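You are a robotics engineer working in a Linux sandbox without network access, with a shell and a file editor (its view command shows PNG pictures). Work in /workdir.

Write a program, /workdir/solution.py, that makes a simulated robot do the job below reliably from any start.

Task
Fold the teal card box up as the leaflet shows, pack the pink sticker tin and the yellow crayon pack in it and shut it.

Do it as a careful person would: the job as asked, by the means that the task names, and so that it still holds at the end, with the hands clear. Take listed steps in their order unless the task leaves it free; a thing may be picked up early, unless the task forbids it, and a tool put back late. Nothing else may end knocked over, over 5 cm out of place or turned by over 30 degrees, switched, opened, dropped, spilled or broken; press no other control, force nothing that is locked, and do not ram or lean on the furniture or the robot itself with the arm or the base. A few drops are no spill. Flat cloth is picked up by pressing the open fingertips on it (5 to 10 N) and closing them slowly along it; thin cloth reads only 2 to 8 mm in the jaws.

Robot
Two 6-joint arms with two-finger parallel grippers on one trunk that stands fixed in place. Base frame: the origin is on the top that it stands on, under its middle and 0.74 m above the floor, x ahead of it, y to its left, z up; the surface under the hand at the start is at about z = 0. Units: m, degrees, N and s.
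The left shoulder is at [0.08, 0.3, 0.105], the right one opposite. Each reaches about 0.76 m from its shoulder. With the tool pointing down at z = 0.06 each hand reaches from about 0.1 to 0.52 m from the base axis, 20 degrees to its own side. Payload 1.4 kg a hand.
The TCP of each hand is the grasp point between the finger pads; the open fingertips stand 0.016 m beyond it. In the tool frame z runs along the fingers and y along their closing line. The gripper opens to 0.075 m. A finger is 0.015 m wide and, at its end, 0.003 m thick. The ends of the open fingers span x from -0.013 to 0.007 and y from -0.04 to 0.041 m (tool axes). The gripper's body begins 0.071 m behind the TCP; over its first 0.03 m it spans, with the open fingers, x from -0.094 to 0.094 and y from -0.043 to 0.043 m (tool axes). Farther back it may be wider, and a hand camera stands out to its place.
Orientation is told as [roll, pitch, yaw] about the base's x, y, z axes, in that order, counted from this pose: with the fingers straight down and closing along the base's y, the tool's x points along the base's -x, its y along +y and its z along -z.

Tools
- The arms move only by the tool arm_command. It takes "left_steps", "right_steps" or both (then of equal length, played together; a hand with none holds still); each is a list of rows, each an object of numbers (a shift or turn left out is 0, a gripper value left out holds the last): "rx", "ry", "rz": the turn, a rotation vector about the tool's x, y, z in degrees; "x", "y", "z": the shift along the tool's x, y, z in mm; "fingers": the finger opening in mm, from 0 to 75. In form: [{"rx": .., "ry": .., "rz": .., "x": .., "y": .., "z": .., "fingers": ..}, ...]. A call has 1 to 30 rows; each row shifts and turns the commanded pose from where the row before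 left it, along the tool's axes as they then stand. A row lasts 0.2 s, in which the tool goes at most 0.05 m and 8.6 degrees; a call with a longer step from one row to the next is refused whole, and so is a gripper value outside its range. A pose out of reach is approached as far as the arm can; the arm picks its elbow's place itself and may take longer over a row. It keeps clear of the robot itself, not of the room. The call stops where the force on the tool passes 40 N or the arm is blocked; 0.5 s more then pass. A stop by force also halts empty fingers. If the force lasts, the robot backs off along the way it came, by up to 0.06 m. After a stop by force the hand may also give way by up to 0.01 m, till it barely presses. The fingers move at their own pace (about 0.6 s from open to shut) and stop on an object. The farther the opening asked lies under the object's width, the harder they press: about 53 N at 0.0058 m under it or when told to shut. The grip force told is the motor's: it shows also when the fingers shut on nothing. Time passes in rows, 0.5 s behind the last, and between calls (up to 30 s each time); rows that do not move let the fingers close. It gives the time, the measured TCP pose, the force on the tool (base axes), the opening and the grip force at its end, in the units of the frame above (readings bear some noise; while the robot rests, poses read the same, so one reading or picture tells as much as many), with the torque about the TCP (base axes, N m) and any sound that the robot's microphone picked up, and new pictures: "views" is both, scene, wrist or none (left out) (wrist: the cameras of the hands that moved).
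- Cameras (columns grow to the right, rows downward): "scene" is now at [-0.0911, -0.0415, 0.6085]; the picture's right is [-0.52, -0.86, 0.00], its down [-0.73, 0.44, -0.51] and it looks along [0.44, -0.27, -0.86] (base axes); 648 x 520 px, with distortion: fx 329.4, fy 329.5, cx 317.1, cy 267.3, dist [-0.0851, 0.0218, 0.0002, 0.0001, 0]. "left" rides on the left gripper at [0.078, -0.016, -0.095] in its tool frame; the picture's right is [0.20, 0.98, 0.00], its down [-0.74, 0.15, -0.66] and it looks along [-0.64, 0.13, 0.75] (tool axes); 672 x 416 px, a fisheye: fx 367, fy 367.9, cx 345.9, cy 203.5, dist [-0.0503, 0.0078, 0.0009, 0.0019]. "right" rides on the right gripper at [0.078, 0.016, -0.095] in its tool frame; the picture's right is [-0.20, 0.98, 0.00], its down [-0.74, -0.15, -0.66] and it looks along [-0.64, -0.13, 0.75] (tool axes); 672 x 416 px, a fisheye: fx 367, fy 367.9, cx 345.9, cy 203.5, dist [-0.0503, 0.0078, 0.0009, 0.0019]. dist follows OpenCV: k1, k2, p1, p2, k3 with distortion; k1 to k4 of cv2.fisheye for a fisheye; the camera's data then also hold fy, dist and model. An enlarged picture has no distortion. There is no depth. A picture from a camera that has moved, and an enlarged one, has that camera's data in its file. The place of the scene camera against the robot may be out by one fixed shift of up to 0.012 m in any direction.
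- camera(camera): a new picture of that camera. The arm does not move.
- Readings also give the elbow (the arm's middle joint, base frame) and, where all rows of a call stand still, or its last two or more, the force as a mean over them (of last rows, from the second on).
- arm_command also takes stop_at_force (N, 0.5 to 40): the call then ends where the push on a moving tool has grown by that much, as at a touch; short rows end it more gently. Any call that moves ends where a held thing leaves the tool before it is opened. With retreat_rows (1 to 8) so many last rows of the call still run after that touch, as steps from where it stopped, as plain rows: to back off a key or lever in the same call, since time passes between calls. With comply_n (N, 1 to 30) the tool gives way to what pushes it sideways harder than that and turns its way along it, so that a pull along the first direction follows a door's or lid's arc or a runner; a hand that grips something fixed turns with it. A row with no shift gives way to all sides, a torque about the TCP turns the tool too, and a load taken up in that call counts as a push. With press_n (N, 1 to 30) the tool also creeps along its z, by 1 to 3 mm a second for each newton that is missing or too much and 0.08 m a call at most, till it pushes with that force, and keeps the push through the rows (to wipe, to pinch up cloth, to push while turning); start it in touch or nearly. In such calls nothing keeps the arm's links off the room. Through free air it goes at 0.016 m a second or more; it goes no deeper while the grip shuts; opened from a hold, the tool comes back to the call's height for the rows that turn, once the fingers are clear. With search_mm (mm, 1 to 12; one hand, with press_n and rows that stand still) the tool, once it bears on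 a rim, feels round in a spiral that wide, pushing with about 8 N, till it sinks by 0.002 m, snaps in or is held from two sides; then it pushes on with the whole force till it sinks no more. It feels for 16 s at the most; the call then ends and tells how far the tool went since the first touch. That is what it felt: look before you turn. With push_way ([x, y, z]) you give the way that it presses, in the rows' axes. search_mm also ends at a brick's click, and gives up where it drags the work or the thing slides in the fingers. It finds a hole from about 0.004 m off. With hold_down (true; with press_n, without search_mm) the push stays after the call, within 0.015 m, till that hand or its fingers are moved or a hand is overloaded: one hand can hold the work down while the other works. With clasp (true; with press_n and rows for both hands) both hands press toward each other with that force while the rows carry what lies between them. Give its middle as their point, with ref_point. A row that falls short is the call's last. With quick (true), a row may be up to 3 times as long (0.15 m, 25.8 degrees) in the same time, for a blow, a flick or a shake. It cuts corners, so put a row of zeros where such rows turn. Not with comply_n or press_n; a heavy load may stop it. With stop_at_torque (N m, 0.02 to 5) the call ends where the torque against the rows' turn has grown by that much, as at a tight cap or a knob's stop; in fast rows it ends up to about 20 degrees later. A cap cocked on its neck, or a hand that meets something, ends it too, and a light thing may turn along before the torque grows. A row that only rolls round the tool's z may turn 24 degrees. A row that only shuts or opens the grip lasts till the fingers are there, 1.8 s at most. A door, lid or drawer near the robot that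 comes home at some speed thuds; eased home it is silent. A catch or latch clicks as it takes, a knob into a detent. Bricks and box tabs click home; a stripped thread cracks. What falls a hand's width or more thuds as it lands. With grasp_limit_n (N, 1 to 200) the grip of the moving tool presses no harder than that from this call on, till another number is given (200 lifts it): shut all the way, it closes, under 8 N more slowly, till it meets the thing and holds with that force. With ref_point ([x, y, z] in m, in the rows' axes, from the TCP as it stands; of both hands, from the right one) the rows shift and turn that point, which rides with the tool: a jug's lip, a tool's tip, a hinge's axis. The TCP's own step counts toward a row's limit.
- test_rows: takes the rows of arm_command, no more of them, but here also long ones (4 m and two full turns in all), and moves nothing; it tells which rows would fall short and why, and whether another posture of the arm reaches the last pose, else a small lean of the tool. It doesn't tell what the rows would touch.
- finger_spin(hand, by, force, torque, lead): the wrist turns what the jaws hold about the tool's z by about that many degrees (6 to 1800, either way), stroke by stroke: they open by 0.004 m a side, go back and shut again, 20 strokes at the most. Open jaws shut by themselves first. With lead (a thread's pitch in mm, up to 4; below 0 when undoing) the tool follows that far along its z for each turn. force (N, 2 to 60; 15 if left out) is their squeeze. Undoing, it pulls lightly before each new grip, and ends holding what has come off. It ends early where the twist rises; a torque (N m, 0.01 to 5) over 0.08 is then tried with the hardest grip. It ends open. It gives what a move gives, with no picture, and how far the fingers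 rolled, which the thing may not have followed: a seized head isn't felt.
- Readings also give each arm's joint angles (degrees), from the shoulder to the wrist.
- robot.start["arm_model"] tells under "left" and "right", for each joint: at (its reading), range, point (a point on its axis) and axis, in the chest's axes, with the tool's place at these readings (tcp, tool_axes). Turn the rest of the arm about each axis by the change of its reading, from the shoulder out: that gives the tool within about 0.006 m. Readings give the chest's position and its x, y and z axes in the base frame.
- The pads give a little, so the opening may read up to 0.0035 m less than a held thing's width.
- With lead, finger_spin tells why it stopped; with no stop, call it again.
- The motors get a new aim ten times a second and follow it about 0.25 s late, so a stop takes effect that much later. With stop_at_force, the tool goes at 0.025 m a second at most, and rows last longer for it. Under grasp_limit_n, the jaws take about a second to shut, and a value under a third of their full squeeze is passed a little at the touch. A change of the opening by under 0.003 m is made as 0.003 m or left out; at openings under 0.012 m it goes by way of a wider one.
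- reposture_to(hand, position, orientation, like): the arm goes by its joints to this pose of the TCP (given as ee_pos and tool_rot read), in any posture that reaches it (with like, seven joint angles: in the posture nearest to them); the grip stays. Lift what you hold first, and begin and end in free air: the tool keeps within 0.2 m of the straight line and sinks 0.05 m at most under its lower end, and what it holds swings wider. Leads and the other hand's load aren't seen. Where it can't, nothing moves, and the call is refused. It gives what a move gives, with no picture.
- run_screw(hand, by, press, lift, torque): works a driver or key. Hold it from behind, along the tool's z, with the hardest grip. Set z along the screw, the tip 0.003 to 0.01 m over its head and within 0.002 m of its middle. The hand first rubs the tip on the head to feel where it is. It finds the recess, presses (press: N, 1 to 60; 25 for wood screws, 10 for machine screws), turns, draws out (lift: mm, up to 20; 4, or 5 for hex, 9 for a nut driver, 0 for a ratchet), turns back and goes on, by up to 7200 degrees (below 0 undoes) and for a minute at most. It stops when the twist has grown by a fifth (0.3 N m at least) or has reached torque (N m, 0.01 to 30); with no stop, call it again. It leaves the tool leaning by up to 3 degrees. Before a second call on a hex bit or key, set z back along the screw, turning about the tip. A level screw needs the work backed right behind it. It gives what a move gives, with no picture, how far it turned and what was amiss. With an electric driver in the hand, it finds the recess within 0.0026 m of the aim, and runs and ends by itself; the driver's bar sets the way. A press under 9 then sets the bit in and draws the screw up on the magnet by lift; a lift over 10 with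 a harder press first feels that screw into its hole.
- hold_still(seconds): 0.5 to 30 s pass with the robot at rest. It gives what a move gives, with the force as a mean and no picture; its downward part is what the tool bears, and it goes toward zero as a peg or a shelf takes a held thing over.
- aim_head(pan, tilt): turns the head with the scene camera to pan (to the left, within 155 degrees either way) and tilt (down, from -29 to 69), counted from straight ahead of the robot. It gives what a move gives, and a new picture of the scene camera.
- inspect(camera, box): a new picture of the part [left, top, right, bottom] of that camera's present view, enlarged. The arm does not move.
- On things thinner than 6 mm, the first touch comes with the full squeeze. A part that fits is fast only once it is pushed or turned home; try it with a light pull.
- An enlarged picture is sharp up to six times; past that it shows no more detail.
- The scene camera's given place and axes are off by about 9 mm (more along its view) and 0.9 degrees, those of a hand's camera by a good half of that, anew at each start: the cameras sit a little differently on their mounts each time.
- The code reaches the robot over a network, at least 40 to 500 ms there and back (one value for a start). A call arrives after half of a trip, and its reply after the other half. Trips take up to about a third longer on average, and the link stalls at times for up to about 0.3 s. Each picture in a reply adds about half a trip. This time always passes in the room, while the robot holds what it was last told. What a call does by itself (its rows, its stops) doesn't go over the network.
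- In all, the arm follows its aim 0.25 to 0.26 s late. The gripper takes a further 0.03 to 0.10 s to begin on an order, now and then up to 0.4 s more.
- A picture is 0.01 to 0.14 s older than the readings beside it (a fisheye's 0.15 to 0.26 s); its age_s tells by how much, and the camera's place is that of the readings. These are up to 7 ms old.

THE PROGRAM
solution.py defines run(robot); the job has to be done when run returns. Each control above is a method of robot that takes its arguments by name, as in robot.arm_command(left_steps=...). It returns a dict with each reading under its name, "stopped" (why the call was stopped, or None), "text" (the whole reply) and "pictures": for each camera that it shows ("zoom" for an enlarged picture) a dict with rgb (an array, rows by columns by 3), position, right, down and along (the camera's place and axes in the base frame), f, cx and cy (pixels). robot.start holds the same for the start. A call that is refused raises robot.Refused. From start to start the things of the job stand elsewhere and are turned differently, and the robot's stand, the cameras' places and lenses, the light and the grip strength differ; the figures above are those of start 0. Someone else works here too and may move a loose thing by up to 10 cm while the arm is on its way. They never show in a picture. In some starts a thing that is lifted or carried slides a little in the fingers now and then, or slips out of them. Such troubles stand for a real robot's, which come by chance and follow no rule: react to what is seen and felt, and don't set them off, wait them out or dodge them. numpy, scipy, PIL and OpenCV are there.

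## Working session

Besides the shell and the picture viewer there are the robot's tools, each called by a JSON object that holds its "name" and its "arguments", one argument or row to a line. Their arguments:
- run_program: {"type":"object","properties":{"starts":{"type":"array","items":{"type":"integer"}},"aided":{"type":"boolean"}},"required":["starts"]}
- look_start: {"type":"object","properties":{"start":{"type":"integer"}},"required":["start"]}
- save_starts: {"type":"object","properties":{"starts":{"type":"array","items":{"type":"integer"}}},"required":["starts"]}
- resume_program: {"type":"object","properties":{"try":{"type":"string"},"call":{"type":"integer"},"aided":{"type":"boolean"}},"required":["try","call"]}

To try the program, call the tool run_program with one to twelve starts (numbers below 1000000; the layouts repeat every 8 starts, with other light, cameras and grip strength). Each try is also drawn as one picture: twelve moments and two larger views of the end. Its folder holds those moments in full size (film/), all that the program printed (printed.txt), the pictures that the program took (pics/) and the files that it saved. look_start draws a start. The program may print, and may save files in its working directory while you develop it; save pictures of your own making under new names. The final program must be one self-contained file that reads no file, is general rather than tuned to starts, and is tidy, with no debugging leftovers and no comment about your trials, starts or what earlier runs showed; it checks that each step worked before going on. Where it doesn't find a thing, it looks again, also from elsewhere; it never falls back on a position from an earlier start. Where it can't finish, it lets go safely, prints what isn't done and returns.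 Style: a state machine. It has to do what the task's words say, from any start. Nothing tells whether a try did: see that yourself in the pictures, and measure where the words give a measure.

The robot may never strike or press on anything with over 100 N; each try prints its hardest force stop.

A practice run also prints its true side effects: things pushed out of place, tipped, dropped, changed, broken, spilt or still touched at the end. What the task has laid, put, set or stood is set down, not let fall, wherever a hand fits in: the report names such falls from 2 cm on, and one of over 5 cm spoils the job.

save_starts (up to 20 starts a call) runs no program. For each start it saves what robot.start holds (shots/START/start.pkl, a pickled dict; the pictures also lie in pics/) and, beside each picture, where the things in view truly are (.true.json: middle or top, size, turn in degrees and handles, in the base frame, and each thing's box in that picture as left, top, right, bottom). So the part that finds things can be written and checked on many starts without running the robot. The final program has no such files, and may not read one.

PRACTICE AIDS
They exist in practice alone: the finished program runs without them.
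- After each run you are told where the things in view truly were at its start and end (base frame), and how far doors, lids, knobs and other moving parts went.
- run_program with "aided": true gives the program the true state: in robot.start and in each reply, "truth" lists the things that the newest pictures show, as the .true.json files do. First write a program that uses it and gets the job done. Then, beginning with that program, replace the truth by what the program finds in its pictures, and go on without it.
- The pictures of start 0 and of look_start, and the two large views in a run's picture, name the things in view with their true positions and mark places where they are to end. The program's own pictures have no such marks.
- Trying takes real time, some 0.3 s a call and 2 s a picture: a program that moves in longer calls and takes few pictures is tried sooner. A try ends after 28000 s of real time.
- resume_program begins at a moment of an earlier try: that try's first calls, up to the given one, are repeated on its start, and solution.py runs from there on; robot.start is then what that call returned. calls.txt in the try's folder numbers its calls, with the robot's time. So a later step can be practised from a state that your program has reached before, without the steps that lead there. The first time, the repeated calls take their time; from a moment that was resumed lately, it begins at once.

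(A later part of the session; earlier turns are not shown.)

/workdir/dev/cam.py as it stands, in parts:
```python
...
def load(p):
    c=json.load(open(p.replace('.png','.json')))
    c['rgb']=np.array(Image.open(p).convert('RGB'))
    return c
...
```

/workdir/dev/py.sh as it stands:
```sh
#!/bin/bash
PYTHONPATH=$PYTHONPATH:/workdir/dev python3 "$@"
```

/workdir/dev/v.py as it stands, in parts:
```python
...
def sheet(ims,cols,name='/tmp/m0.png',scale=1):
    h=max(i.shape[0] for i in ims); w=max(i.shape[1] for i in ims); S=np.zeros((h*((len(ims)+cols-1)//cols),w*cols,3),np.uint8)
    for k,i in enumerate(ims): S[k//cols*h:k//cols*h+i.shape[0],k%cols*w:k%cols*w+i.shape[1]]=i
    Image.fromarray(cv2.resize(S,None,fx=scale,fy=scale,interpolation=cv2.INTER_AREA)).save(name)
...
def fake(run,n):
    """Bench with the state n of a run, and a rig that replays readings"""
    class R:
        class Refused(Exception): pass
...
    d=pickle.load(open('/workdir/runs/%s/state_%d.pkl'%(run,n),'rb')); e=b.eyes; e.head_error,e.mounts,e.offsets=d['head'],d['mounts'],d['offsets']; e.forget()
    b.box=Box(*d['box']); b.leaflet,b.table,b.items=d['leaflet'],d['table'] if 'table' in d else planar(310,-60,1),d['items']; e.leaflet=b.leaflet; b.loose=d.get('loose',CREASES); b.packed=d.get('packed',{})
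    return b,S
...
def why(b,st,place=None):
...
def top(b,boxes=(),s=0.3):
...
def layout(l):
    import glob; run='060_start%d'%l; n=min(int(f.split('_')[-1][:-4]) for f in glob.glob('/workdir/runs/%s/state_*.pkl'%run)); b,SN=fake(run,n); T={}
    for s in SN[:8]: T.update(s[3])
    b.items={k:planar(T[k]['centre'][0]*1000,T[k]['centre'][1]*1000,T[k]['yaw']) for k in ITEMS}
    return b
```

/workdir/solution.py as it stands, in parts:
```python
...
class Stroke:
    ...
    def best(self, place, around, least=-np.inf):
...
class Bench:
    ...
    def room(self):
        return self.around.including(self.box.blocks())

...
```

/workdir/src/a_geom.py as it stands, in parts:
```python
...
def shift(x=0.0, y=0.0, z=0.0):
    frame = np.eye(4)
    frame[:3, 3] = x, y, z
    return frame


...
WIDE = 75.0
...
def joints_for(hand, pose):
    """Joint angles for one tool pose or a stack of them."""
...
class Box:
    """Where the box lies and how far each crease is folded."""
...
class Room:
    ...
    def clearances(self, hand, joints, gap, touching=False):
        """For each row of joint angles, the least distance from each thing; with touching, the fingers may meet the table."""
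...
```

```bash
cd /workdir; cat src/b_rig.py src/d_plan.py
```

```text
# ---------------------------------------------------------------- driving the arms

class Hitch(Exception):
    """A step did not go as planned."""


class Stuck(Exception):
    """The job can't be finished."""


ROW_KEYS = ("rx", "ry", "rz", "x", "y", "z")


class Arm:
    """One arm. Poses are true ones: the offsets found for its joints stand between them and the readings."""

    def __init__(self, rig, hand):
        self.rig, self.hand = rig, hand
        self.offsets = rig.offsets[hand]
        self.command = self.reading()
        self.command_known, self.engaged, self.loaded = False, False, False

    def other(self):
        return self.rig.arms[OTHER[self.hand]]

    def reading(self):
        reply = self.rig.reply
        pose = shift(*np.array(reply[self.hand + "_ee_pos"]) * 1000)
        pose[:3, :3] = Rotation.from_euler("xyz", reply[self.hand + "_tool_rot"], degrees=True).as_matrix() @ DOWN[:3, :3]
        return pose

    def joints(self):
        return joints_for(self.hand, self.reading()) + self.offsets

    def pose(self):
        return pose_at(self.hand, self.joints())

    def aim(self):
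        return pose_at(self.hand, joints_for(self.hand, self.command) + self.offsets)

    def gap(self):
        return self.rig.reply[self.hand + "_finger_gap"] * 1000

    def force(self):
        return np.array(self.rig.reply[self.hand + "_ft_force"])

    def torque(self):
        return np.array(self.rig.reply[self.hand + "_ft_torque"])

    def play(self, poses, gaps=None, push=-UP, **options):
        """Go through the poses, a row for each. Card that slides out from between the fingers is no reason to stop."""
        gaps, self.engaged = [gaps] * len(poses) if np.ndim(gaps) == 0 else gaps, True
        joints = joints_for(self.hand, np.array(poses)) - self.offsets
        if joint_room(joints).min() < -25:
            raise Hitch(f"the {self.hand} arm can't reach that far")
        ahead = list(zip(pose_at(self.hand, np.clip(joints, *(JOINT_RANGE + [1.2, -1.2]).T)), gaps))
        while ahead:
            steps, last = [], self.command
            for pose, gap in ahead:
                steps += [(step, gap) for step in between(last, pose, 48, 8.4)]
                last = pose
            rows = [dict(zip(ROW_KEYS, map(float, untwist(inverse(start) @ step))))
                    | ({} if gap is None else {"fingers": float(np.clip(gap, 0, WIDE))})
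                    for start, (step, gap) in zip([self.command] + [step for step, _ in steps], steps[:30])]
            if "press_n" in options:
                options["push_way"] = [float(v) for v in push @ self.command[:3, :3]]
            reply = self.rig.ask("arm_command", **{self.hand + "_steps": rows}, **options)
            trouble = reply["stopped"] or next((value for key, value in reply.items() if "out of reach" in key), None)
            if trouble:
                self.command, self.command_known = self.reading(), False
                slid = re.search(r"row (\d+).*left the tool", trouble)
                if not slid:
                    raise Hitch(f"{self.hand} arm: {trouble}")
                P(trouble)
                ahead = steps[int(slid[1]):]
                continue
            self.command, ahead = steps[len(rows) - 1][0].copy(), steps[len(rows):]
            if "press_n" in options:
                self.command[:3, 3] += push * ((self.reading() - self.command)[:3, 3] @ push)
                self.command_known = False
        return self.rig.reply

    def move(self, poses, gap=None, step=20.0, turn=5.0, **options):
        """Go through the poses along straight lines."""
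        starts = [self.aim(), *poses]
        self.play([pose for a, b in zip(starts, poses) for pose in between(a, b, step, turn)], gap, **options)

    def stay(self, rows, gap=None, **options):
        return self.play([self.aim()] * rows, gap, **options)

    def rise(self, height, step=12.0):
        self.move([shift(z=height) @ self.aim()], step=step)

    def back_off(self, distance):
        """Draw the fingers out along themselves."""
        self.move([self.aim() @ shift(z=-distance)], step=15)

    def resync(self):
        """Pressing moves the commanded pose by an untold amount; in free air, set it anew."""
        if self.command_known:
            return
        pose = self.reading()
        turn = Rotation.from_matrix(pose[:3, :3] @ DOWN[:3, :3]).as_euler("xyz", degrees=True)
        try:
            self.rig.ask("reposture_to", hand=self.hand, position=[float(v) for v in pose[:3, 3] / 1000],
                         orientation=[float(v) for v in turn], like=self.rig.reply[self.hand + "_joint angles"])
            self.command, self.command_known = pose, True
        except Hitch as hitch:
            P(hitch)
            self.command[2, 3] = pose[2, 3]

    def travel(self, goal, room, gap=None, wary=()):
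        """Go to a pose or to joint angles by a way that is clear, if possible also of the blocks that it is wary of."""
        self.resync()
        goal = joints_for(self.hand, goal) if goal.ndim == 2 else goal
        goal = np.clip(goal - self.offsets, *(JOINT_RANGE + [1.5, -1.5]).T) + self.offsets
        start = joints_for(self.hand, self.aim())
        if np.abs(goal - start).max() < 1.5 and gap is None:
            return
        other = self.other()
        cover, width = room.covers(other.hand, other.joints(), other.gap())[0], max(self.gap(), gap or 0)
        wary = [block for block, clear in zip(wary, Room(list(wary), room.offsets).clearances(self.hand, start[None], width)[0]) if clear > 0]
        ways = (find_way(room.including(blocks, cover), self.hand, start, goal, width, want) for blocks, want in ((wary, 14), ([], 9), ([], 3)))
        if room.including([], cover).clearance(self.hand, goal[None], width)[0] < -12 or not (way := next(filter(None, ways), None)):
            P("   no way", self.hand, room.including([], cover).clearances(self.hand, np.array([start, goal]), width).min(0))
            raise Hitch(f"no clear way for the {self.hand} arm")
        self.play(pose_at(self.hand, np.vstack([joint_line(a, b, 5.0)[1:] for a, b in zip(way, way[1:])])), gap)
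        self.engaged = False


class Rig:
    """The robot, its newest readings and its two arms."""

    def __init__(self, robot):
        self.robot, self.reply, self.clicks = robot, robot.start, 0
        self.offsets = {hand: np.zeros(6) for hand in HANDS}
        self.arms = {hand: Arm(self, hand) for hand in HANDS}

    def ask(self, control, **arguments):
        try:
            reply = getattr(self.robot, control)(**arguments)
        except self.robot.Refused as refusal:
            raise Hitch(f"{control} refused: {refusal}") from refusal
        if "left_ee_pos" in reply:
            self.reply = reply
        self.clicks += str(reply.get("heard")).count("click")
        return reply


# ---------------------------------------------------------------- choosing how to do a stroke

GOOD_ENOUGH, WORKABLE = 6.0, -12.0
FLIPS = (1, -1)
BEHIND_TIPS = [i for i in range(HAND_COUNT) if i >= FINGER_COUNT or i % len(FINGER_BALLS) > 1]
PARKINGS = np.array([[turn, *fold, 0, 0] for turn in range(-40, 91, 10) for fold in ((-10, 95, 80), (-35, 112, 82))], float)
ASIDE = 18


def parkings(hand):
    """Folded postures, turned from the middle to the arm's own side."""
    return PARKINGS * [1 if hand == "left" else -1, 1, 1, 1, 1, 1]


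def worth(clearance):
    return np.interp(clearance, [-100, 0, 6, 20], [-500, -40, 8, 20])


def holds_at(spots, height=CARD, yaws=range(0, 360, 30)):
    """Ways to press shut fingertips on the spots (x, y, cost)."""
    slants = ((14, 0, 0), (0, 0, 1.5), (27, 0, 2.5), (14, 16, 2), (14, -16, 2))
    return [(cost + extra, fingertip(shift(x, y, height) @ spin("z", yaw) @ spin("x", lean) @ spin("y", -tilt), 1))
            for x, y, cost in spots for yaw in yaws for tilt, lean, extra in slants]


def grips_on(box, walls, places=(-40, 0, 40)):
    """Ways to take one of these standing walls between the pads, from above."""
    frames = box.changed(HOME).frames()
    return [(abs(x) * 0.04 + abs(tilt) * 0.15, fingertip(frames[wall] @ shift(x, 32, 0) @ spin("x", -90) @ spin("y", tilt), flip))
            for wall in walls for x in places for tilt in (-25, -12, 0, 12, 25) for flip in FLIPS]


class Hold:
    """A way for the second hand to help. gap: its opening; touched: panels it may meet; span: which of the
    working hand's key poses it is there for; moves: shifts of its pose that it goes through."""
    gap, touched, span, moves = 0.0, (), slice(None), np.array([HOME])

    def __init__(self, options):
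        self.costs, self.poses = map(np.array, zip(*options))

    def weed(self, blocks, working):
        """Drop the options that are in the way of the box or of the working hand, wherever the box lies."""
        holding = hand_balls(self.poses, self.gap, 0)
        clear = (Room(blocks, None).distance(holding) - BALL_RADII[:HAND_COUNT]).min(1)
        apart = np.linalg.norm(holding[:, FINGER_COUNT:, None] - working, axis=-1).min((1, 2))
        kept = np.argsort(self.costs - worth(clear) - 0.1 * np.minimum(apart, 130))[:260]
        self.costs, self.poses = self.costs[kept], self.poses[kept]


class Press(Hold):
    """Hold the box with shut fingertips pressed on its flat parts."""

    def __init__(self, spots, force=18):
        super().__init__(holds_at(spots))
        self.force = force

    def take(self, job, arm, pose):
        arm.travel(shift(z=30) @ pose, job.room(), 0)
        if not self.touched:
            job.register(arm, needed=False)
        arm.move([shift(z=25) @ pose, shift(z=5) @ pose])
        arm.stay(7, press_n=self.force, hold_down=True)
        show(arm, "hold")
        if (arm.pose() - pose)[2, 3] < -11:
            raise Hitch("the holding hand has missed the box")

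    def leave(self, arm):
        arm.rise(25, step=8)


class Clamp(Hold):
    """Hold the box by a side wall, upright, so that the front wall comes to a stop against it."""
    gap, touched = 30.0, ("right side", "left side")

    def __init__(self, box):
        super().__init__(grips_on(box.changed(folds=dict.fromkeys(self.touched, 92)), self.touched, (-45, -20, 0, 20, 45)))

    def take(self, job, arm, pose):
        arm.travel(pose @ shift(z=-45), job.room(), 40)
        job.register(arm)
        arm.move([pose @ shift(z=-40), shift(z=2) @ pose])
        arm.stay(3, 0, grasp_limit_n=200)
        if arm.gap() > 8:
            raise Hitch("the side is not between the pads")
        arm.stay(5, press_n=12, hold_down=True)
        show(arm, "hold")

    def leave(self, arm):
        arm.stay(2, self.gap)
        arm.back_off(50)


class Seat(Hold):
    """Press on the top of the double front wall, which drives its tabs into their slots."""
    touched, span = ("front wall", "wall top", "inner wall"), slice(-1, None)

    def __init__(self):
        super().__init__(holds_at([(x, -76, abs(x) * 0.01) for x in (-75, -50, 50, 75)], 83, (60, 90, 120, 240, 270, 300)))

    def take(self, job, arm, pose):
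        arm.travel(pose, job.room(), 0)
        arm.move([shift(z=-15) @ pose])

    @staticmethod
    def push(arm, force):
        arm.stay(9, press_n=force, hold_down=True)
        show(arm, "pressed")

    def leave(self, arm):
        arm.rise(30, step=8)


class Brace(Press):
    """Hold the box by pressing on the top of its front wall, leaning out of the lid's way."""
    touched, span, force = Seat.touched, slice(5), 12

    def __init__(self):
        Hold.__init__(self, [(abs(x) * 0.04 + abs(tilt) * 0.1 + lean * 0.1 + abs(turn) * 0.05,
                              fingertip(shift(x, -79, 62) @ spin("x", lean) @ spin("y", tilt) @ spin("z", turn), flip))
                             for x in (-40, 0, 40) for lean in (10, 16, 22) for tilt in (-14, 0, 14) for turn in (-45, -22, 0, 22, 45)
                             for flip in FLIPS])


class Poke(Hold):
    """Push against the box's front with shut fingertips, through these points."""
    touched, span = tuple(PANELS), slice(5, None)

    def __init__(self, points):
        super().__init__([(abs(lean - 58) * 0.1 + abs(aside) * 0.08 + abs(roll) * 0.05,
                           fingertip(shift(*points[0]) @ spin("z", aside) @ spin("x", lean) @ spin("z", roll), flip))
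                          for lean in (36, 47, 58, 69) for aside in (-36, -18, 0, 18, 36) for roll in (-30, 0, 30) for flip in FLIPS])
        self.moves = np.array([shift(*point - points[0]) for point in points])

    def leave(self, arm):
        arm.back_off(30)


class Stroke:
    """Work on the box by one hand, while the other may help. Poses are in the box's frame.

    ways: (cost, key poses, settings); gap: the fingers' opening; touched: panels that the working hand may meet;
    holds: what the other hand does, in turn; folds: the creases' angles at the stroke's far end; swept: for each
    key pose, the moving panels that only the fingertips may meet.
    """
    name = "lid"

    def __init__(self, box, ways, gap, touched, holds=(), folds=None, swept=()):
        self.box, self.gap, self.touched, self.holds, self.folds = box, gap, touched, holds, folds
        self.swept = [Room(blocks, None) for blocks in swept]
        clear = self.clear_of_swept(hand_balls(np.array([way[1] for way in ways]), gap, 0), BEHIND_TIPS)
        ways = sorted(((cost + max(6 - room, 0), *way) for (cost, *way), room in zip(ways, clear) if room > -4), key=lambda way: way[0])
        self.costs, self.poses = np.array([way[0] for way in ways]), np.array([way[1] for way in ways])
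        self.settings = [way[2] for way in ways]
        for hold in holds:
            working = hand_balls(self.poses[:2], gap, 0)[:, :, FINGER_COUNT:-3].mean(0).reshape(-1, 3)
            hold.weed(self.in_the_way(hold, box.changed(HOME)), working)

    def vary(self, failures):
        """Shuffle the preferences, so that a stroke that has failed is done in another way."""
        for choice in (self, *self.holds):
            choice.costs = choice.costs + CHANCE.uniform(0, 4 * min(failures, 3), len(choice.costs))

    def clear_of_swept(self, centres, chosen):
        """Least distance of the chosen balls from the moving panels; centres: by way, key pose and ball."""
        return np.min([np.full(len(centres), np.inf)] + [(room.distance(centres[:, i, chosen]) - BALL_RADII[chosen]).min(1)
                                                         for i, room in enumerate(self.swept)], 0)

    def in_the_way(self, hold, box):
        return (box.blocks(hold.touched) + box.changed(folds=self.folds).blocks(set(PANELS) - set(self.touched) | set(hold.touched))
                + [(box.place @ frame, half) for room in self.swept[hold.span] for frame, half in room.blocks])

    def key_poses(self, place):
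        return place @ self.poses

    @staticmethod
    def ranked(room, hand, poses, costs, gap, most):
        """Clearances, indices and joint angles of the reachable ones among the pose lists, the best first."""
        joints = joints_for(hand, poses)
        chosen = np.flatnonzero(room.joint_room(hand, joints).min(1) > 0.5)[:most]
        if not len(chosen):
            return [], [], []
        clear = room.clearance(hand, joints[chosen].reshape(-1, 6), gap, True).reshape(len(chosen), -1).min(1)
        order = np.argsort(costs[chosen] - worth(clear))
        return clear[order], chosen[order], joints[chosen[order]]

    def best(self, place, around, least=-np.inf):
        """(score, working hand, its way's index, the other hand's poses) with the box at that place; no hand if none beats least."""
        box, best = self.box.changed(place), (least, None, None, None)
        for hand in HANDS:
            idle = None if self.holds else around.covers(OTHER[hand], parkings(OTHER[hand])[ASIDE], 0)[0]
            helps, room = None, around.including(box.blocks(self.touched), idle)
            for clear, index, joints in list(zip(*self.ranked(room, hand, self.key_poses(place), self.costs, self.gap, 100)))[:24]:
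                cost, poses = self.costs[index], []
                if worth(clear) - cost <= best[0]:
                    break
                if helps is None:
                    helps = [self.helps(hold, OTHER[hand], box, around) for hold in self.holds]
                if None in helps:
                    break
                working = room.covers(hand, joints, self.gap).astype(np.float32)
                clear = min(clear, self.clear_of_swept(carry(inverse(place), working[None, :, 0]), IS_LINK)[0])
                for hold, (clears, chosen, covers) in zip(self.holds, helps):
                    clears, costs = np.minimum(clears, clear), cost + hold.costs[chosen]
                    for cover in working[hold.span][::-1]:
                        hopeful = worth(clears) - costs > best[0]
                        if hopeful.any():
                            clears[hopeful] = np.minimum(clears[hopeful], arms_apart(covers[hopeful], cover))
                    pick = (worth(clears) - costs).argmax()
                    clear, cost, poses = clears[pick], costs[pick], poses + [place @ hold.poses[chosen[pick]]]
                if worth(clear) - cost > best[0]:
                    best = (worth(clear) - cost, hand, index, poses)
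        return best

    def helps(self, hold, hand, box, around):
        """Clearances, indices and covers of the hold's options that this hand can reach, or None."""
        room = around.including(self.in_the_way(hold, box))
        clear, chosen, joints = self.ranked(room, hand, box.place @ hold.moves @ hold.poses[:, None], hold.costs, hold.gap, 130)
        return (clear, chosen, room.covers(hand, joints[:, 0], hold.gap).astype(np.float32)) if len(chosen) else None
```

```bash
cd /workdir; cat /tmp/dry_3.txt /tmp/dry_7.txt; cat dev/v.py; sed -n 1,400p src/a_geom.py | grep -n "def \|^class \|^[A-Z_, ]* = " | cut -c1-170
```

```text
060_start3 81s =>270,-345; Slide yellow crayon pack 14.7 r; =>119,-228; Slide pink sticker tin 4.5 l; LiftEdge r side 20.0 l; FoldOver r side 13.6 l; ->249,-7,43; Carry lid 20.0 l; LiftEdge l side 20.0 l; FoldOver l side 18.5 r; TurnEar r back ear 19.0 l; TurnEar l back ear 9.2 r; LiftEdge inner wall 19.2 r; TurnEar r front ear 12.7 l; TurnEar l front ear 17.0 r; ->210,82,-5; Carry lid 20.0 l; FoldOver inner wall 14.3 r; ->230,170,4; Carry lid 20.0 l; RollInnerWall inner wall 9.9 r; ->275,84,23; Carry lid 20.0 l; LiftEdge r lid wing 17.0 l; FoldOver r lid wing 16.6 l; ->392,-159,33; Carry lid 20.0 r; LiftEdge l lid wing 20.0 l; FoldOver l lid wing 13.8 r; LiftEdge lid flap 18.8 r; FoldOver lid flap 17.1 l; ->344,-105,51; Carry lid 20.0 r; LiftLid lid 11.0 r; PushLid lid 9.6 l; Pack pink sticker tin -12.0 None; 
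  !HITCH pack no hand can reach

060_start7 10s LiftEdge r side 19.4 r; FoldOver r side 7.3 l; ->270,-281,51; Carry lid 20.0 r; LiftEdge l side 14.8 r; FoldOver l side 12.1 r; ->251,-221,52; Carry lid 20.0 r; TurnEar r back ear 17.4 l; ->373,-372,43; =>215,-459; Slide pink sticker tin 14.7 r; ->373,-372,43; =>418,-665; Slide yellow crayon pack 14.7 r; ->373,-372,43; Carry lid 20.0 r; TurnEar l back ear 16.0 r; LiftEdge inner wall 19.2 r; 
  !   no way right [175.6 228.6 388.5 522.4 121.3  81.9  62.6  77.8  58.2 144.4  50.7  79.7 -20.   55.7  -1.  400.6]
; 
  !HITCH turn_ears no clear way for the right arm

import sys,os,pickle,time; sys.path.insert(0,'/workdir'); os.chdir('/tmp')
from solution import *
import solution
from PIL import Image
def snaps(run):
    out=[]
    if os.path.exists('/workdir/runs/%s/snaps.pkl'%run): L=pickle.load(open('/workdir/runs/%s/snaps.pkl'%run,'rb'))
    else:
        L=[]; f=open('/workdir/runs/%s/snaps2.pkl'%run,'rb')
        while f.peek(1):
            pics,r,T=pickle.load(f); L.append(({c:p|dict(rgb=cv2.imdecode(p['rgb'],1)) for c,p in pics.items()},r,T))
    for pics,r,T in L:
        for c,p in pics.items(): out.append((c,p,r,T))
    return out
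def tbox(T):
    TRUTH.clear(); TRUTH.update(T); return true_box()
class FakeRig: pass
def reading(r,h):
    pose=shift(*np.array(r[h+'_ee_pos'])*1000); pose[:3,:3]=Rotation.from_euler('xyz',r[h+'_tool_rot'],degrees=True).as_matrix()@DOWN[:3,:3]; return pose
def draw(view,rim,name=None):
    im=view.colours.clip(0,255).astype(np.uint8).copy()
    for p in view.card_border[0]: im[int(round(p[1])),int(round(p[0]))]=(255,255,0)
    for p,d in zip(rim.pixels,rim.distance): cv2.circle(im,tuple(int(round(v)) for v in p),1,(0,255,0) if d<2.5 else (255,0,0),-1)
    if name: Image.fromarray(im).save(name)
    return im
def sheet(ims,cols,name='/tmp/m0.png',scale=1):
    h=max(i.shape[0] for i in ims); w=max(i.shape[1] for i in ims); S=np.zeros((h*((len(ims)+cols-1)//cols),w*cols,3),np.uint8)
    for k,i in enumerate(ims): S[k//cols*h:k//cols*h+i.shape[0],k%cols*w:k%cols*w+i.shape[1]]=i
    Image.fromarray(cv2.resize(S,None,fx=scale,fy=scale,interpolation=cv2.INTER_AREA)).save(name)
def plot(x,y,w=200,h=150):
    im=np.full((h,w,3),255,np.uint8); cv2.rectangle(im,(0,0),(w-1,h-1),(0,0,0)); x0,x1=min(x),max(x); m=np.median(y); y0,y1=m-2.5,m+2.5
    X=lambda a:int(10+(a-x0)/(x1-x0+1e-9)*(w-20)); Y=lambda b:int(h-10-(b-y0)/(y1-y0)*(h-20))
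    cv2.line(im,(X(0),0),(X(0),h),(200,200,200))
    for a,b in zip(x,y): cv2.circle(im,(X(a),Y(b)),2,(200,0,0),-1)
    cv2.putText(im,'x %.1f..%.1f y %.1f+-2.5'%(x0,x1,m),(3,12),0,.38,(0,0,200)); return im
def fake(run,n):
    """Bench with the state n of a run, and a rig that replays readings"""
    class R:
        class Refused(Exception): pass
    S=snaps(run); R.start=S[0][2]; rig=Rig(R); b=Job(rig)
    d=pickle.load(open('/workdir/runs/%s/state_%d.pkl'%(run,n),'rb')); e=b.eyes; e.head_error,e.mounts,e.offsets=d['head'],d['mounts'],d['offsets']; e.forget()
    b.box=Box(*d['box']); b.leaflet,b.table,b.items=d['leaflet'],d['table'] if 'table' in d else planar(310,-60,1),d['items']; e.leaflet=b.leaflet; b.loose=d.get('loose',CREASES); b.packed=d.get('packed',{})
    return b,S
def view_of(b,snap):
    c,p,r,T=snap; b.rig.reply=r; e=b.eyes
    if c in HANDS:
        v=View(p); arm=b.rig.arms[c]; v.pose=arm.pose()@e.mounts[c]; return e.hide_arms(v,arm)
    return e.from_head(p)
def why(b,st,place=None):
    place=b.box.place if place is None else place
    sc,h,se,holds=st.best(place,b.around,-200)
    i=se; se=st.settings[i]; box=st.box.changed(place)
    room=b.around.including(box.blocks(st.touched)); J=joints_for(h,st.key_poses(place)[i])
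    print('score %.1f'%sc,h,se if np.ndim(se[0])<1 else '','cost %.1f'%st.costs[i],'clear',room.clearance(h,J,st.gap,True),'jroom',room.joint_room(h,J))
    W=room.covers(h,J,st.gap).astype(np.float32)
    print('  swept links',st.clear_of_swept(carry(inverse(place),W[None,:,0]),IS_LINK))
    for hold,p in zip(st.holds,holds):
        r2=b.around.including(st.in_the_way(hold,box)); j=joints_for(OTHER[h],p); k=np.abs(place@hold.poses-p).max((1,2)).argmin()
        print('  hold cost %.1f'%hold.costs[k],'clear',r2.clearance(OTHER[h],j,hold.gap,True),'apart',arms_apart(W[hold.span],r2.covers(OTHER[h],j,hold.gap)[0]))
    return J
def top(b,boxes=(),s=0.3):
    im=np.full((int(1000*s),int(1600*s),3),255,np.uint8); px=lambda p:np.c_[(800-np.asarray(p)[:,1])*s,(850-np.asarray(p)[:,0])*s].astype(np.int32)
    rect=lambda F,a,c:carry(F,[(-a,-c,0),(a,-c,0),(a,c,0),(-a,c,0)])
    cv2.fillPoly(im,[px(rect(b.table,*TABLE))],(235,225,205))
    for F,h in b.around.blocks[:2]:
        cv2.polylines(im,[cv2.convexHull(px(carry(F,h*np.array(list(itertools.product((-1,1),repeat=3))))))],True,(90,90,90))
    for h in HANDS: cv2.fillPoly(im,[px(rect(shift(*FOOT[h]),*FOOT_PLATE[:2]))],(60,60,60))
    cv2.circle(im,tuple(int(v) for v in px([[0,0]])[0]),int(42*s),(60,60,60),-1)
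    for c in b.box.corners().values(): cv2.fillPoly(im,[px(c)],(60,160,160)); cv2.polylines(im,[px(c)],True,(0,80,80))
    for o in boxes:
        for c in o.corners().values(): cv2.polylines(im,[px(c)],True,(200,0,0))
    for n,p in b.items.items(): cv2.fillPoly(im,[px(rect(p,*ITEMS[n][:2]/2))],(240,120,170) if 'pink' in n else (230,190,0))
    return im
def layout(l):
    import glob; run='060_start%d'%l; n=min(int(f.split('_')[-1][:-4]) for f in glob.glob('/workdir/runs/%s/state_*.pkl'%run)); b,SN=fake(run,n); T={}
    for s in SN[:8]: T.update(s[3])
    b.items={k:planar(T[k]['centre'][0]*1000,T[k]['centre'][1]*1000,T[k]['yaw']) for k in ITEMS}
    return b
13:HANDS = ("left", "right")
14:OTHER = {"left": "right", "right": "left"}
15:CHANCE = np.random.default_rng(0)
20:def shift(x=0.0, y=0.0, z=0.0):
26:def spin(axis, angle):
34:def twist(vector):
41:def untwist(frame):
45:def inverse(frame):
52:def carry(frame, points):
56:def planar(x, y, yaw):
60:def unplanar(frame):
64:def between(a, b, step, turn):
71:def unit(vector):
75:def dot(a, b):
79:def cross(a, b):
85:FOOT = {"left": np.array([60.0, 300.0, 0.0]), "right": np.array([60.0, -300.0, 0.0])}
86:SHOULDER_OUT, SHOULDER_UP = 20.0, 105.0
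87:UPPER_ARM, FOREARM, WRIST_LINK, ELBOW_BEND = 264.0, 252.2, 73.9, math.radians(13.76)
88:WRIST_IN_TOOL = np.array([-44.1, 0.0, -166.5])
89:JOINT_RANGE = np.array([[-148, 148], [-88, 118], [29, 175], [-88, 88], [-88, 88], [-118, 118]], float)
90:UP = np.array([0.0, 0.0, 1.0])
91:DOWN = np.diag([-1.0, 1.0, -1.0, 1.0])
92:TIP = 16.0
93:WIDE = 75.0
96:def arm_plane(azimuth):
101:def joints_for(hand, pose):
118:def chain(hand, joints):
137:def pose_at(hand, joints):
141:def joint_room(joints):
146:FINGER_BALLS = np.array([[0, 2, 11, 5], [-2, 3, 2, 7], [-6, 4, -9, 9], [-18, 5, -14, 8], [-6, 8, -27, 12], [-30, 8, -30, 12],
148:HAND_BALLS = np.array([[x, y, -78, 17] for x in (-80, -44, -8) for y in (-30, 0, 30)]
150:LINK_BALLS = [np.array([[0, 0, 42], [55, 0, 42], [110, 0, 38], [165, 0, 38], [215, 0, 40], [264, 0, 48]], float),
153:FINGER_COUNT = 2 * len(FINGER_BALLS)
154:HAND_COUNT = FINGER_COUNT + len(HAND_BALLS)
155:BALL_RADII = np.concatenate([FINGER_BALLS[:, 3], FINGER_BALLS[:, 3], HAND_BALLS[:, 3], *(link[:, 2] for link in LINK_BALLS)])
158:def hand_balls(poses, gap, camera_side):
164:def balls(hand, joints, gap):
171:def fingertip(frame, flip, offset=0.0):
180:def mirrored(half):
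184:def ear(way):
188:def wing(way):
193:SIDE = mirrored([(79.5, 0), (79.5, 58.2)])
194:PANELS = {
211:SIDES = ("right side", "left side")
212:EARS = ("right back ear", "left back ear", "right front ear", "left front ear")
213:FRONT = ("front wall", "wall top", "inner wall")
214:HINGES = ("back wall", "lid")
215:LID_PARTS = ("right lid wing", "left lid wing", "lid flap")
216:LID_SWING = [dict(zip(HINGES, angles)) for angles in ((0, 0), (20, 20), (37, 16), (45, 35), (51, 54), (70, 45), (88, 37), (88, 58), (88, 76), (89, 91))]
217:CARD = 3.0
218:HOME = np.eye(4)
219:CREASE = {name: shift(x, y) @ spin("z", way) for name, (_, x, y, way, _) in PANELS.items()}
220:OUTLINE = {name: np.array(panel[4], float) for name, panel in PANELS.items()}
221:EDGE = {name: outline[:, 1].max() for name, outline in OUTLINE.items()} | {"inner wall": 56.5}
224:class Box:
227:    def __init__(self, place, folds=None):
231:    def changed(self, place=None, folds=None):
234:    def frames(self):
241:    def crease(self, name):
245:    def edge_height(self, name):
248:    def corners(self):
251:    def blocks(self, skip=(), flat_too=False):
263:MAST_ROOM, MAST_LEAN = 48.0, 0.1
264:FOOT_PLATE = np.array([48.0, 112.0, 48.0])
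265:IS_LINK = np.arange(len(BALL_RADII)) >= HAND_COUNT
266:GUARDED_RADII = BALL_RADII + np.r_[np.zeros(len(BALL_RADII) - 2), 4, 9]
267:ARM_ROOM = (GUARDED_RADII[:, None] + GUARDED_RADII + np.where(IS_LINK[:, None] | IS_LINK, 24.0, 10.0)).astype(np.float32)
270:def squares_apart(these, those):
274:def arms_apart(mine, theirs):
279:class Room:
282:    def __init__(self, blocks, offsets, other=None):
287:    def including(self, blocks, other=None):
290:    def distances(self, points):
297:    def distance(self, points):
300:    def covers(self, hand, joints, gap):
305:    def joint_room(self, hand, joints):
308:    def clearances(self, hand, joints, gap, touching=False):
320:    def clearance(self, hand, joints, gap, touching=False):
324:def joint_line(a, b, step=2.5):
328:def find_way(room, hand, start, goal, gap, want):
333:    def free(a, b):
339:    def shortened(way):
```

```bash
cd /workdir; sed -n 260,367p src/a_geom.py; cat > /tmp/t1.py <<'EOF'
from v import *
import solution as S
ims=[]
for l in '37':
    run,n,place,folds,items,packed,loose,strokes=pickle.load(open('/tmp/dead_%s.pkl'%l,'rb'))
    b,_=fake(run,n); del _; b.box=Box(place,folds); b.items=items; b.packed=packed
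    ims.append(top(b,s=0.4))
    if l=='7':
        st=strokes[-1]; J=why(b,st); sc,h,i,_=st.best(place,b.around,-200)
        for z in (0,20,35):
            j=joints_for(h,shift(z=z)@place@st.poses[i][0]); print(z,j.round(),b.room().clearances(h,j[None],WIDE).round())
ims+= [top(layout(3),s=0.4),top(layout(7),s=0.4)]
sheet(ims,2)
EOF
dev/py.sh /tmp/t1.py
```

```text
# ---------------------------------------------------------------- keeping clear

MAST_ROOM, MAST_LEAN = 48.0, 0.1
FOOT_PLATE = np.array([48.0, 112.0, 48.0])
IS_LINK = np.arange(len(BALL_RADII)) >= HAND_COUNT
GUARDED_RADII = BALL_RADII + np.r_[np.zeros(len(BALL_RADII) - 2), 4, 9]
ARM_ROOM = (GUARDED_RADII[:, None] + GUARDED_RADII + np.where(IS_LINK[:, None] | IS_LINK, 24.0, 10.0)).astype(np.float32)


def squares_apart(these, those):
    return np.maximum(dot(these, these)[..., None] + dot(those, those)[..., None, :] - 2 * these @ those.swapaxes(-1, -2), 0)


def arms_apart(mine, theirs):
    """Least distance between each of a stack of one arm's covers and one cover of the other arm."""
    return (np.sqrt(squares_apart(mine, theirs)) - ARM_ROOM).min((1, 2, 3))


class Room:
    """What an arm keeps clear of: blocks (frame, half sizes), the table, the robot's body and the other arm."""

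    def __init__(self, blocks, offsets, other=None):
        self.blocks, self.offsets, self.other = blocks, offsets, other
        self.frames = np.array([inverse(frame)[:3] for frame, _ in blocks], np.float32).reshape(-1, 3, 4).transpose(1, 2, 0)
        self.halves = np.array([half for _, half in blocks], np.float32).reshape(-1, 3).T

    def including(self, blocks, other=None):
        return Room(self.blocks + blocks, self.offsets, other)

    def distances(self, points):
        """From each point to each block."""
        flat = points.reshape(-1, 3).astype(np.float32)
        outside = [np.abs(flat @ row[:3] + row[3]) - half for row, half in zip(self.frames, self.halves)]
        distances = np.sqrt(sum(np.maximum(part, 0) ** 2 for part in outside)) + np.minimum(functools.reduce(np.maximum, outside), 0)
        return distances.reshape(*points.shape[:-1], len(self.blocks))

    def distance(self, points):
        return self.distances(points).min(-1, initial=np.inf)

    def covers(self, hand, joints, gap):
        """For each row of joint angles, the arm's balls as they lie and as the robot, which guards itself, reads them."""
        joints = np.atleast_2d(joints)
        return np.stack([balls(hand, joints, gap), balls(hand, joints - self.offsets[hand], gap)], 1)

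    def joint_room(self, hand, joints):
        return np.minimum(joint_room(joints) + 1, joint_room(joints - self.offsets[hand]))

    def clearances(self, hand, joints, gap, touching=False):
        """For each row of joint angles, the least distance from each thing; with touching, the fingers may meet the table."""
        covers = self.covers(hand, joints, gap)
        true, read = covers[:, 0], covers[:, 1]
        height = true[..., 2] + np.where(np.arange(len(BALL_RADII)) < FINGER_COUNT, 100.0 * touching, 0.0)
        body, grip = np.hypot(read[..., 0] + MAST_LEAN * read[..., 2], read[..., 1]) - MAST_ROOM, read[:, :HAND_COUNT]
        own = np.sqrt(squares_apart(read[:, HAND_COUNT:HAND_COUNT + 5], grip).min(1)) - 66
        foot = np.linalg.norm(np.maximum(np.abs(grip - FOOT[hand]) - FOOT_PLATE, 0), axis=-1)
        body[:, :HAND_COUNT] = np.min([body[:, :HAND_COUNT], own, foot], 0)
        return np.column_stack([(np.dstack([self.distances(true), height, body]) - BALL_RADII[:, None]).min(1), 4 * self.joint_room(hand, joints)]
                               + ([] if self.other is None else [arms_apart(covers, self.other)]))

    def clearance(self, hand, joints, gap, touching=False):
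        return self.clearances(hand, joints, gap, touching).min(1)


def joint_line(a, b, step=2.5):
    return np.linspace(a, b, int(np.abs((b - a) * [1.3, 1.3, 1, 0.7, 0.7, 0.5]).max() / step) + 2)


def find_way(room, hand, start, goal, gap, want):
    """Joint angles that lead from start to goal clear of the room, or None."""
    ends = np.array([start, goal])
    at_ends = np.minimum(room.clearances(hand, ends, gap) - 1.5, want)

    def free(a, b):
        line = joint_line(a, b)
        away = np.abs(line[:, None] - ends).max(-1)[..., None]
        return ((room.clearances(hand, line, gap) >= np.minimum(want, (at_ends + 0.6 * np.maximum(away - 2, 0)).min(1))).all()
                and np.abs(joints_for(hand, pose_at(hand, line)) - line).max() < 1)

    def shortened(way):
        out, i = [way[0]], 0
        while i < len(way) - 1:
            i = next((j for j in range(len(way) - 1, i + 1, -1) if free(way[i], way[j])), i + 1)
            out.append(way[i])
        return out

    if free(start, goal):
        return [start, goal]
    for rise in (40, 80, 140):
        lifted = np.clip(joints_for(hand, shift(z=rise) @ pose_at(hand, ends)), JOINT_RANGE[:, 0] + 7, JOINT_RANGE[:, 1] - 7)
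        way = [start, *lifted, goal]
        if all(free(a, b) for a, b in zip(way, way[1:])):
            return shortened(way)
    trees = [[[start]], [[goal]]]
    low = np.maximum(ends.min(0) - [35, 45, 45, 60, 50, 40], JOINT_RANGE[:, 0] + 4)
    high = np.minimum(ends.max(0) + [35, 15, 30, 30, 50, 40], JOINT_RANGE[:, 1] - 4)
    for turn in range(800):
        mine, theirs = trees[turn % 2], trees[1 - turn % 2]
        target = CHANCE.uniform(low, high)
        branch = min(mine, key=lambda way: np.linalg.norm(way[-1] - target))
        target = branch[-1] + unit(target - branch[-1]) * CHANCE.uniform(8, 45)
        if free(branch[-1], target):
            mine.append(branch + [target])
            nearest = min(theirs, key=lambda way: np.linalg.norm(way[-1] - target))
            if free(target, nearest[-1]):
                way = mine[-1] + nearest[::-1]
                return shortened(way if turn % 2 == 0 else way[::-1])
    return None
score 19.2 right (20, 0, -1, 45) cost 0.8 clear [20.7 20.3] jroom [ 5.2 55.7]
  swept links [inf]
0 [-23.  60.  39.  84.   1. -65.] [[180. 228. 389. 572. 126.  95.  64.  83.  64. 162.  59.  96.  -1. 173.  21.]]
20 [-23.  62.  31.  90.   1. -65.] [[186. 228. 389. 572. 125.  96.  70.  86.  71. 157.  76.  92.  19. 162.  -4.]]
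35 [-23.  66.  18.  98.   1. -65.] [[190. 228. 389. 572. 121.  98.  77.  78.  78. 144.  90.  80.  34. 149. -45.]]
```

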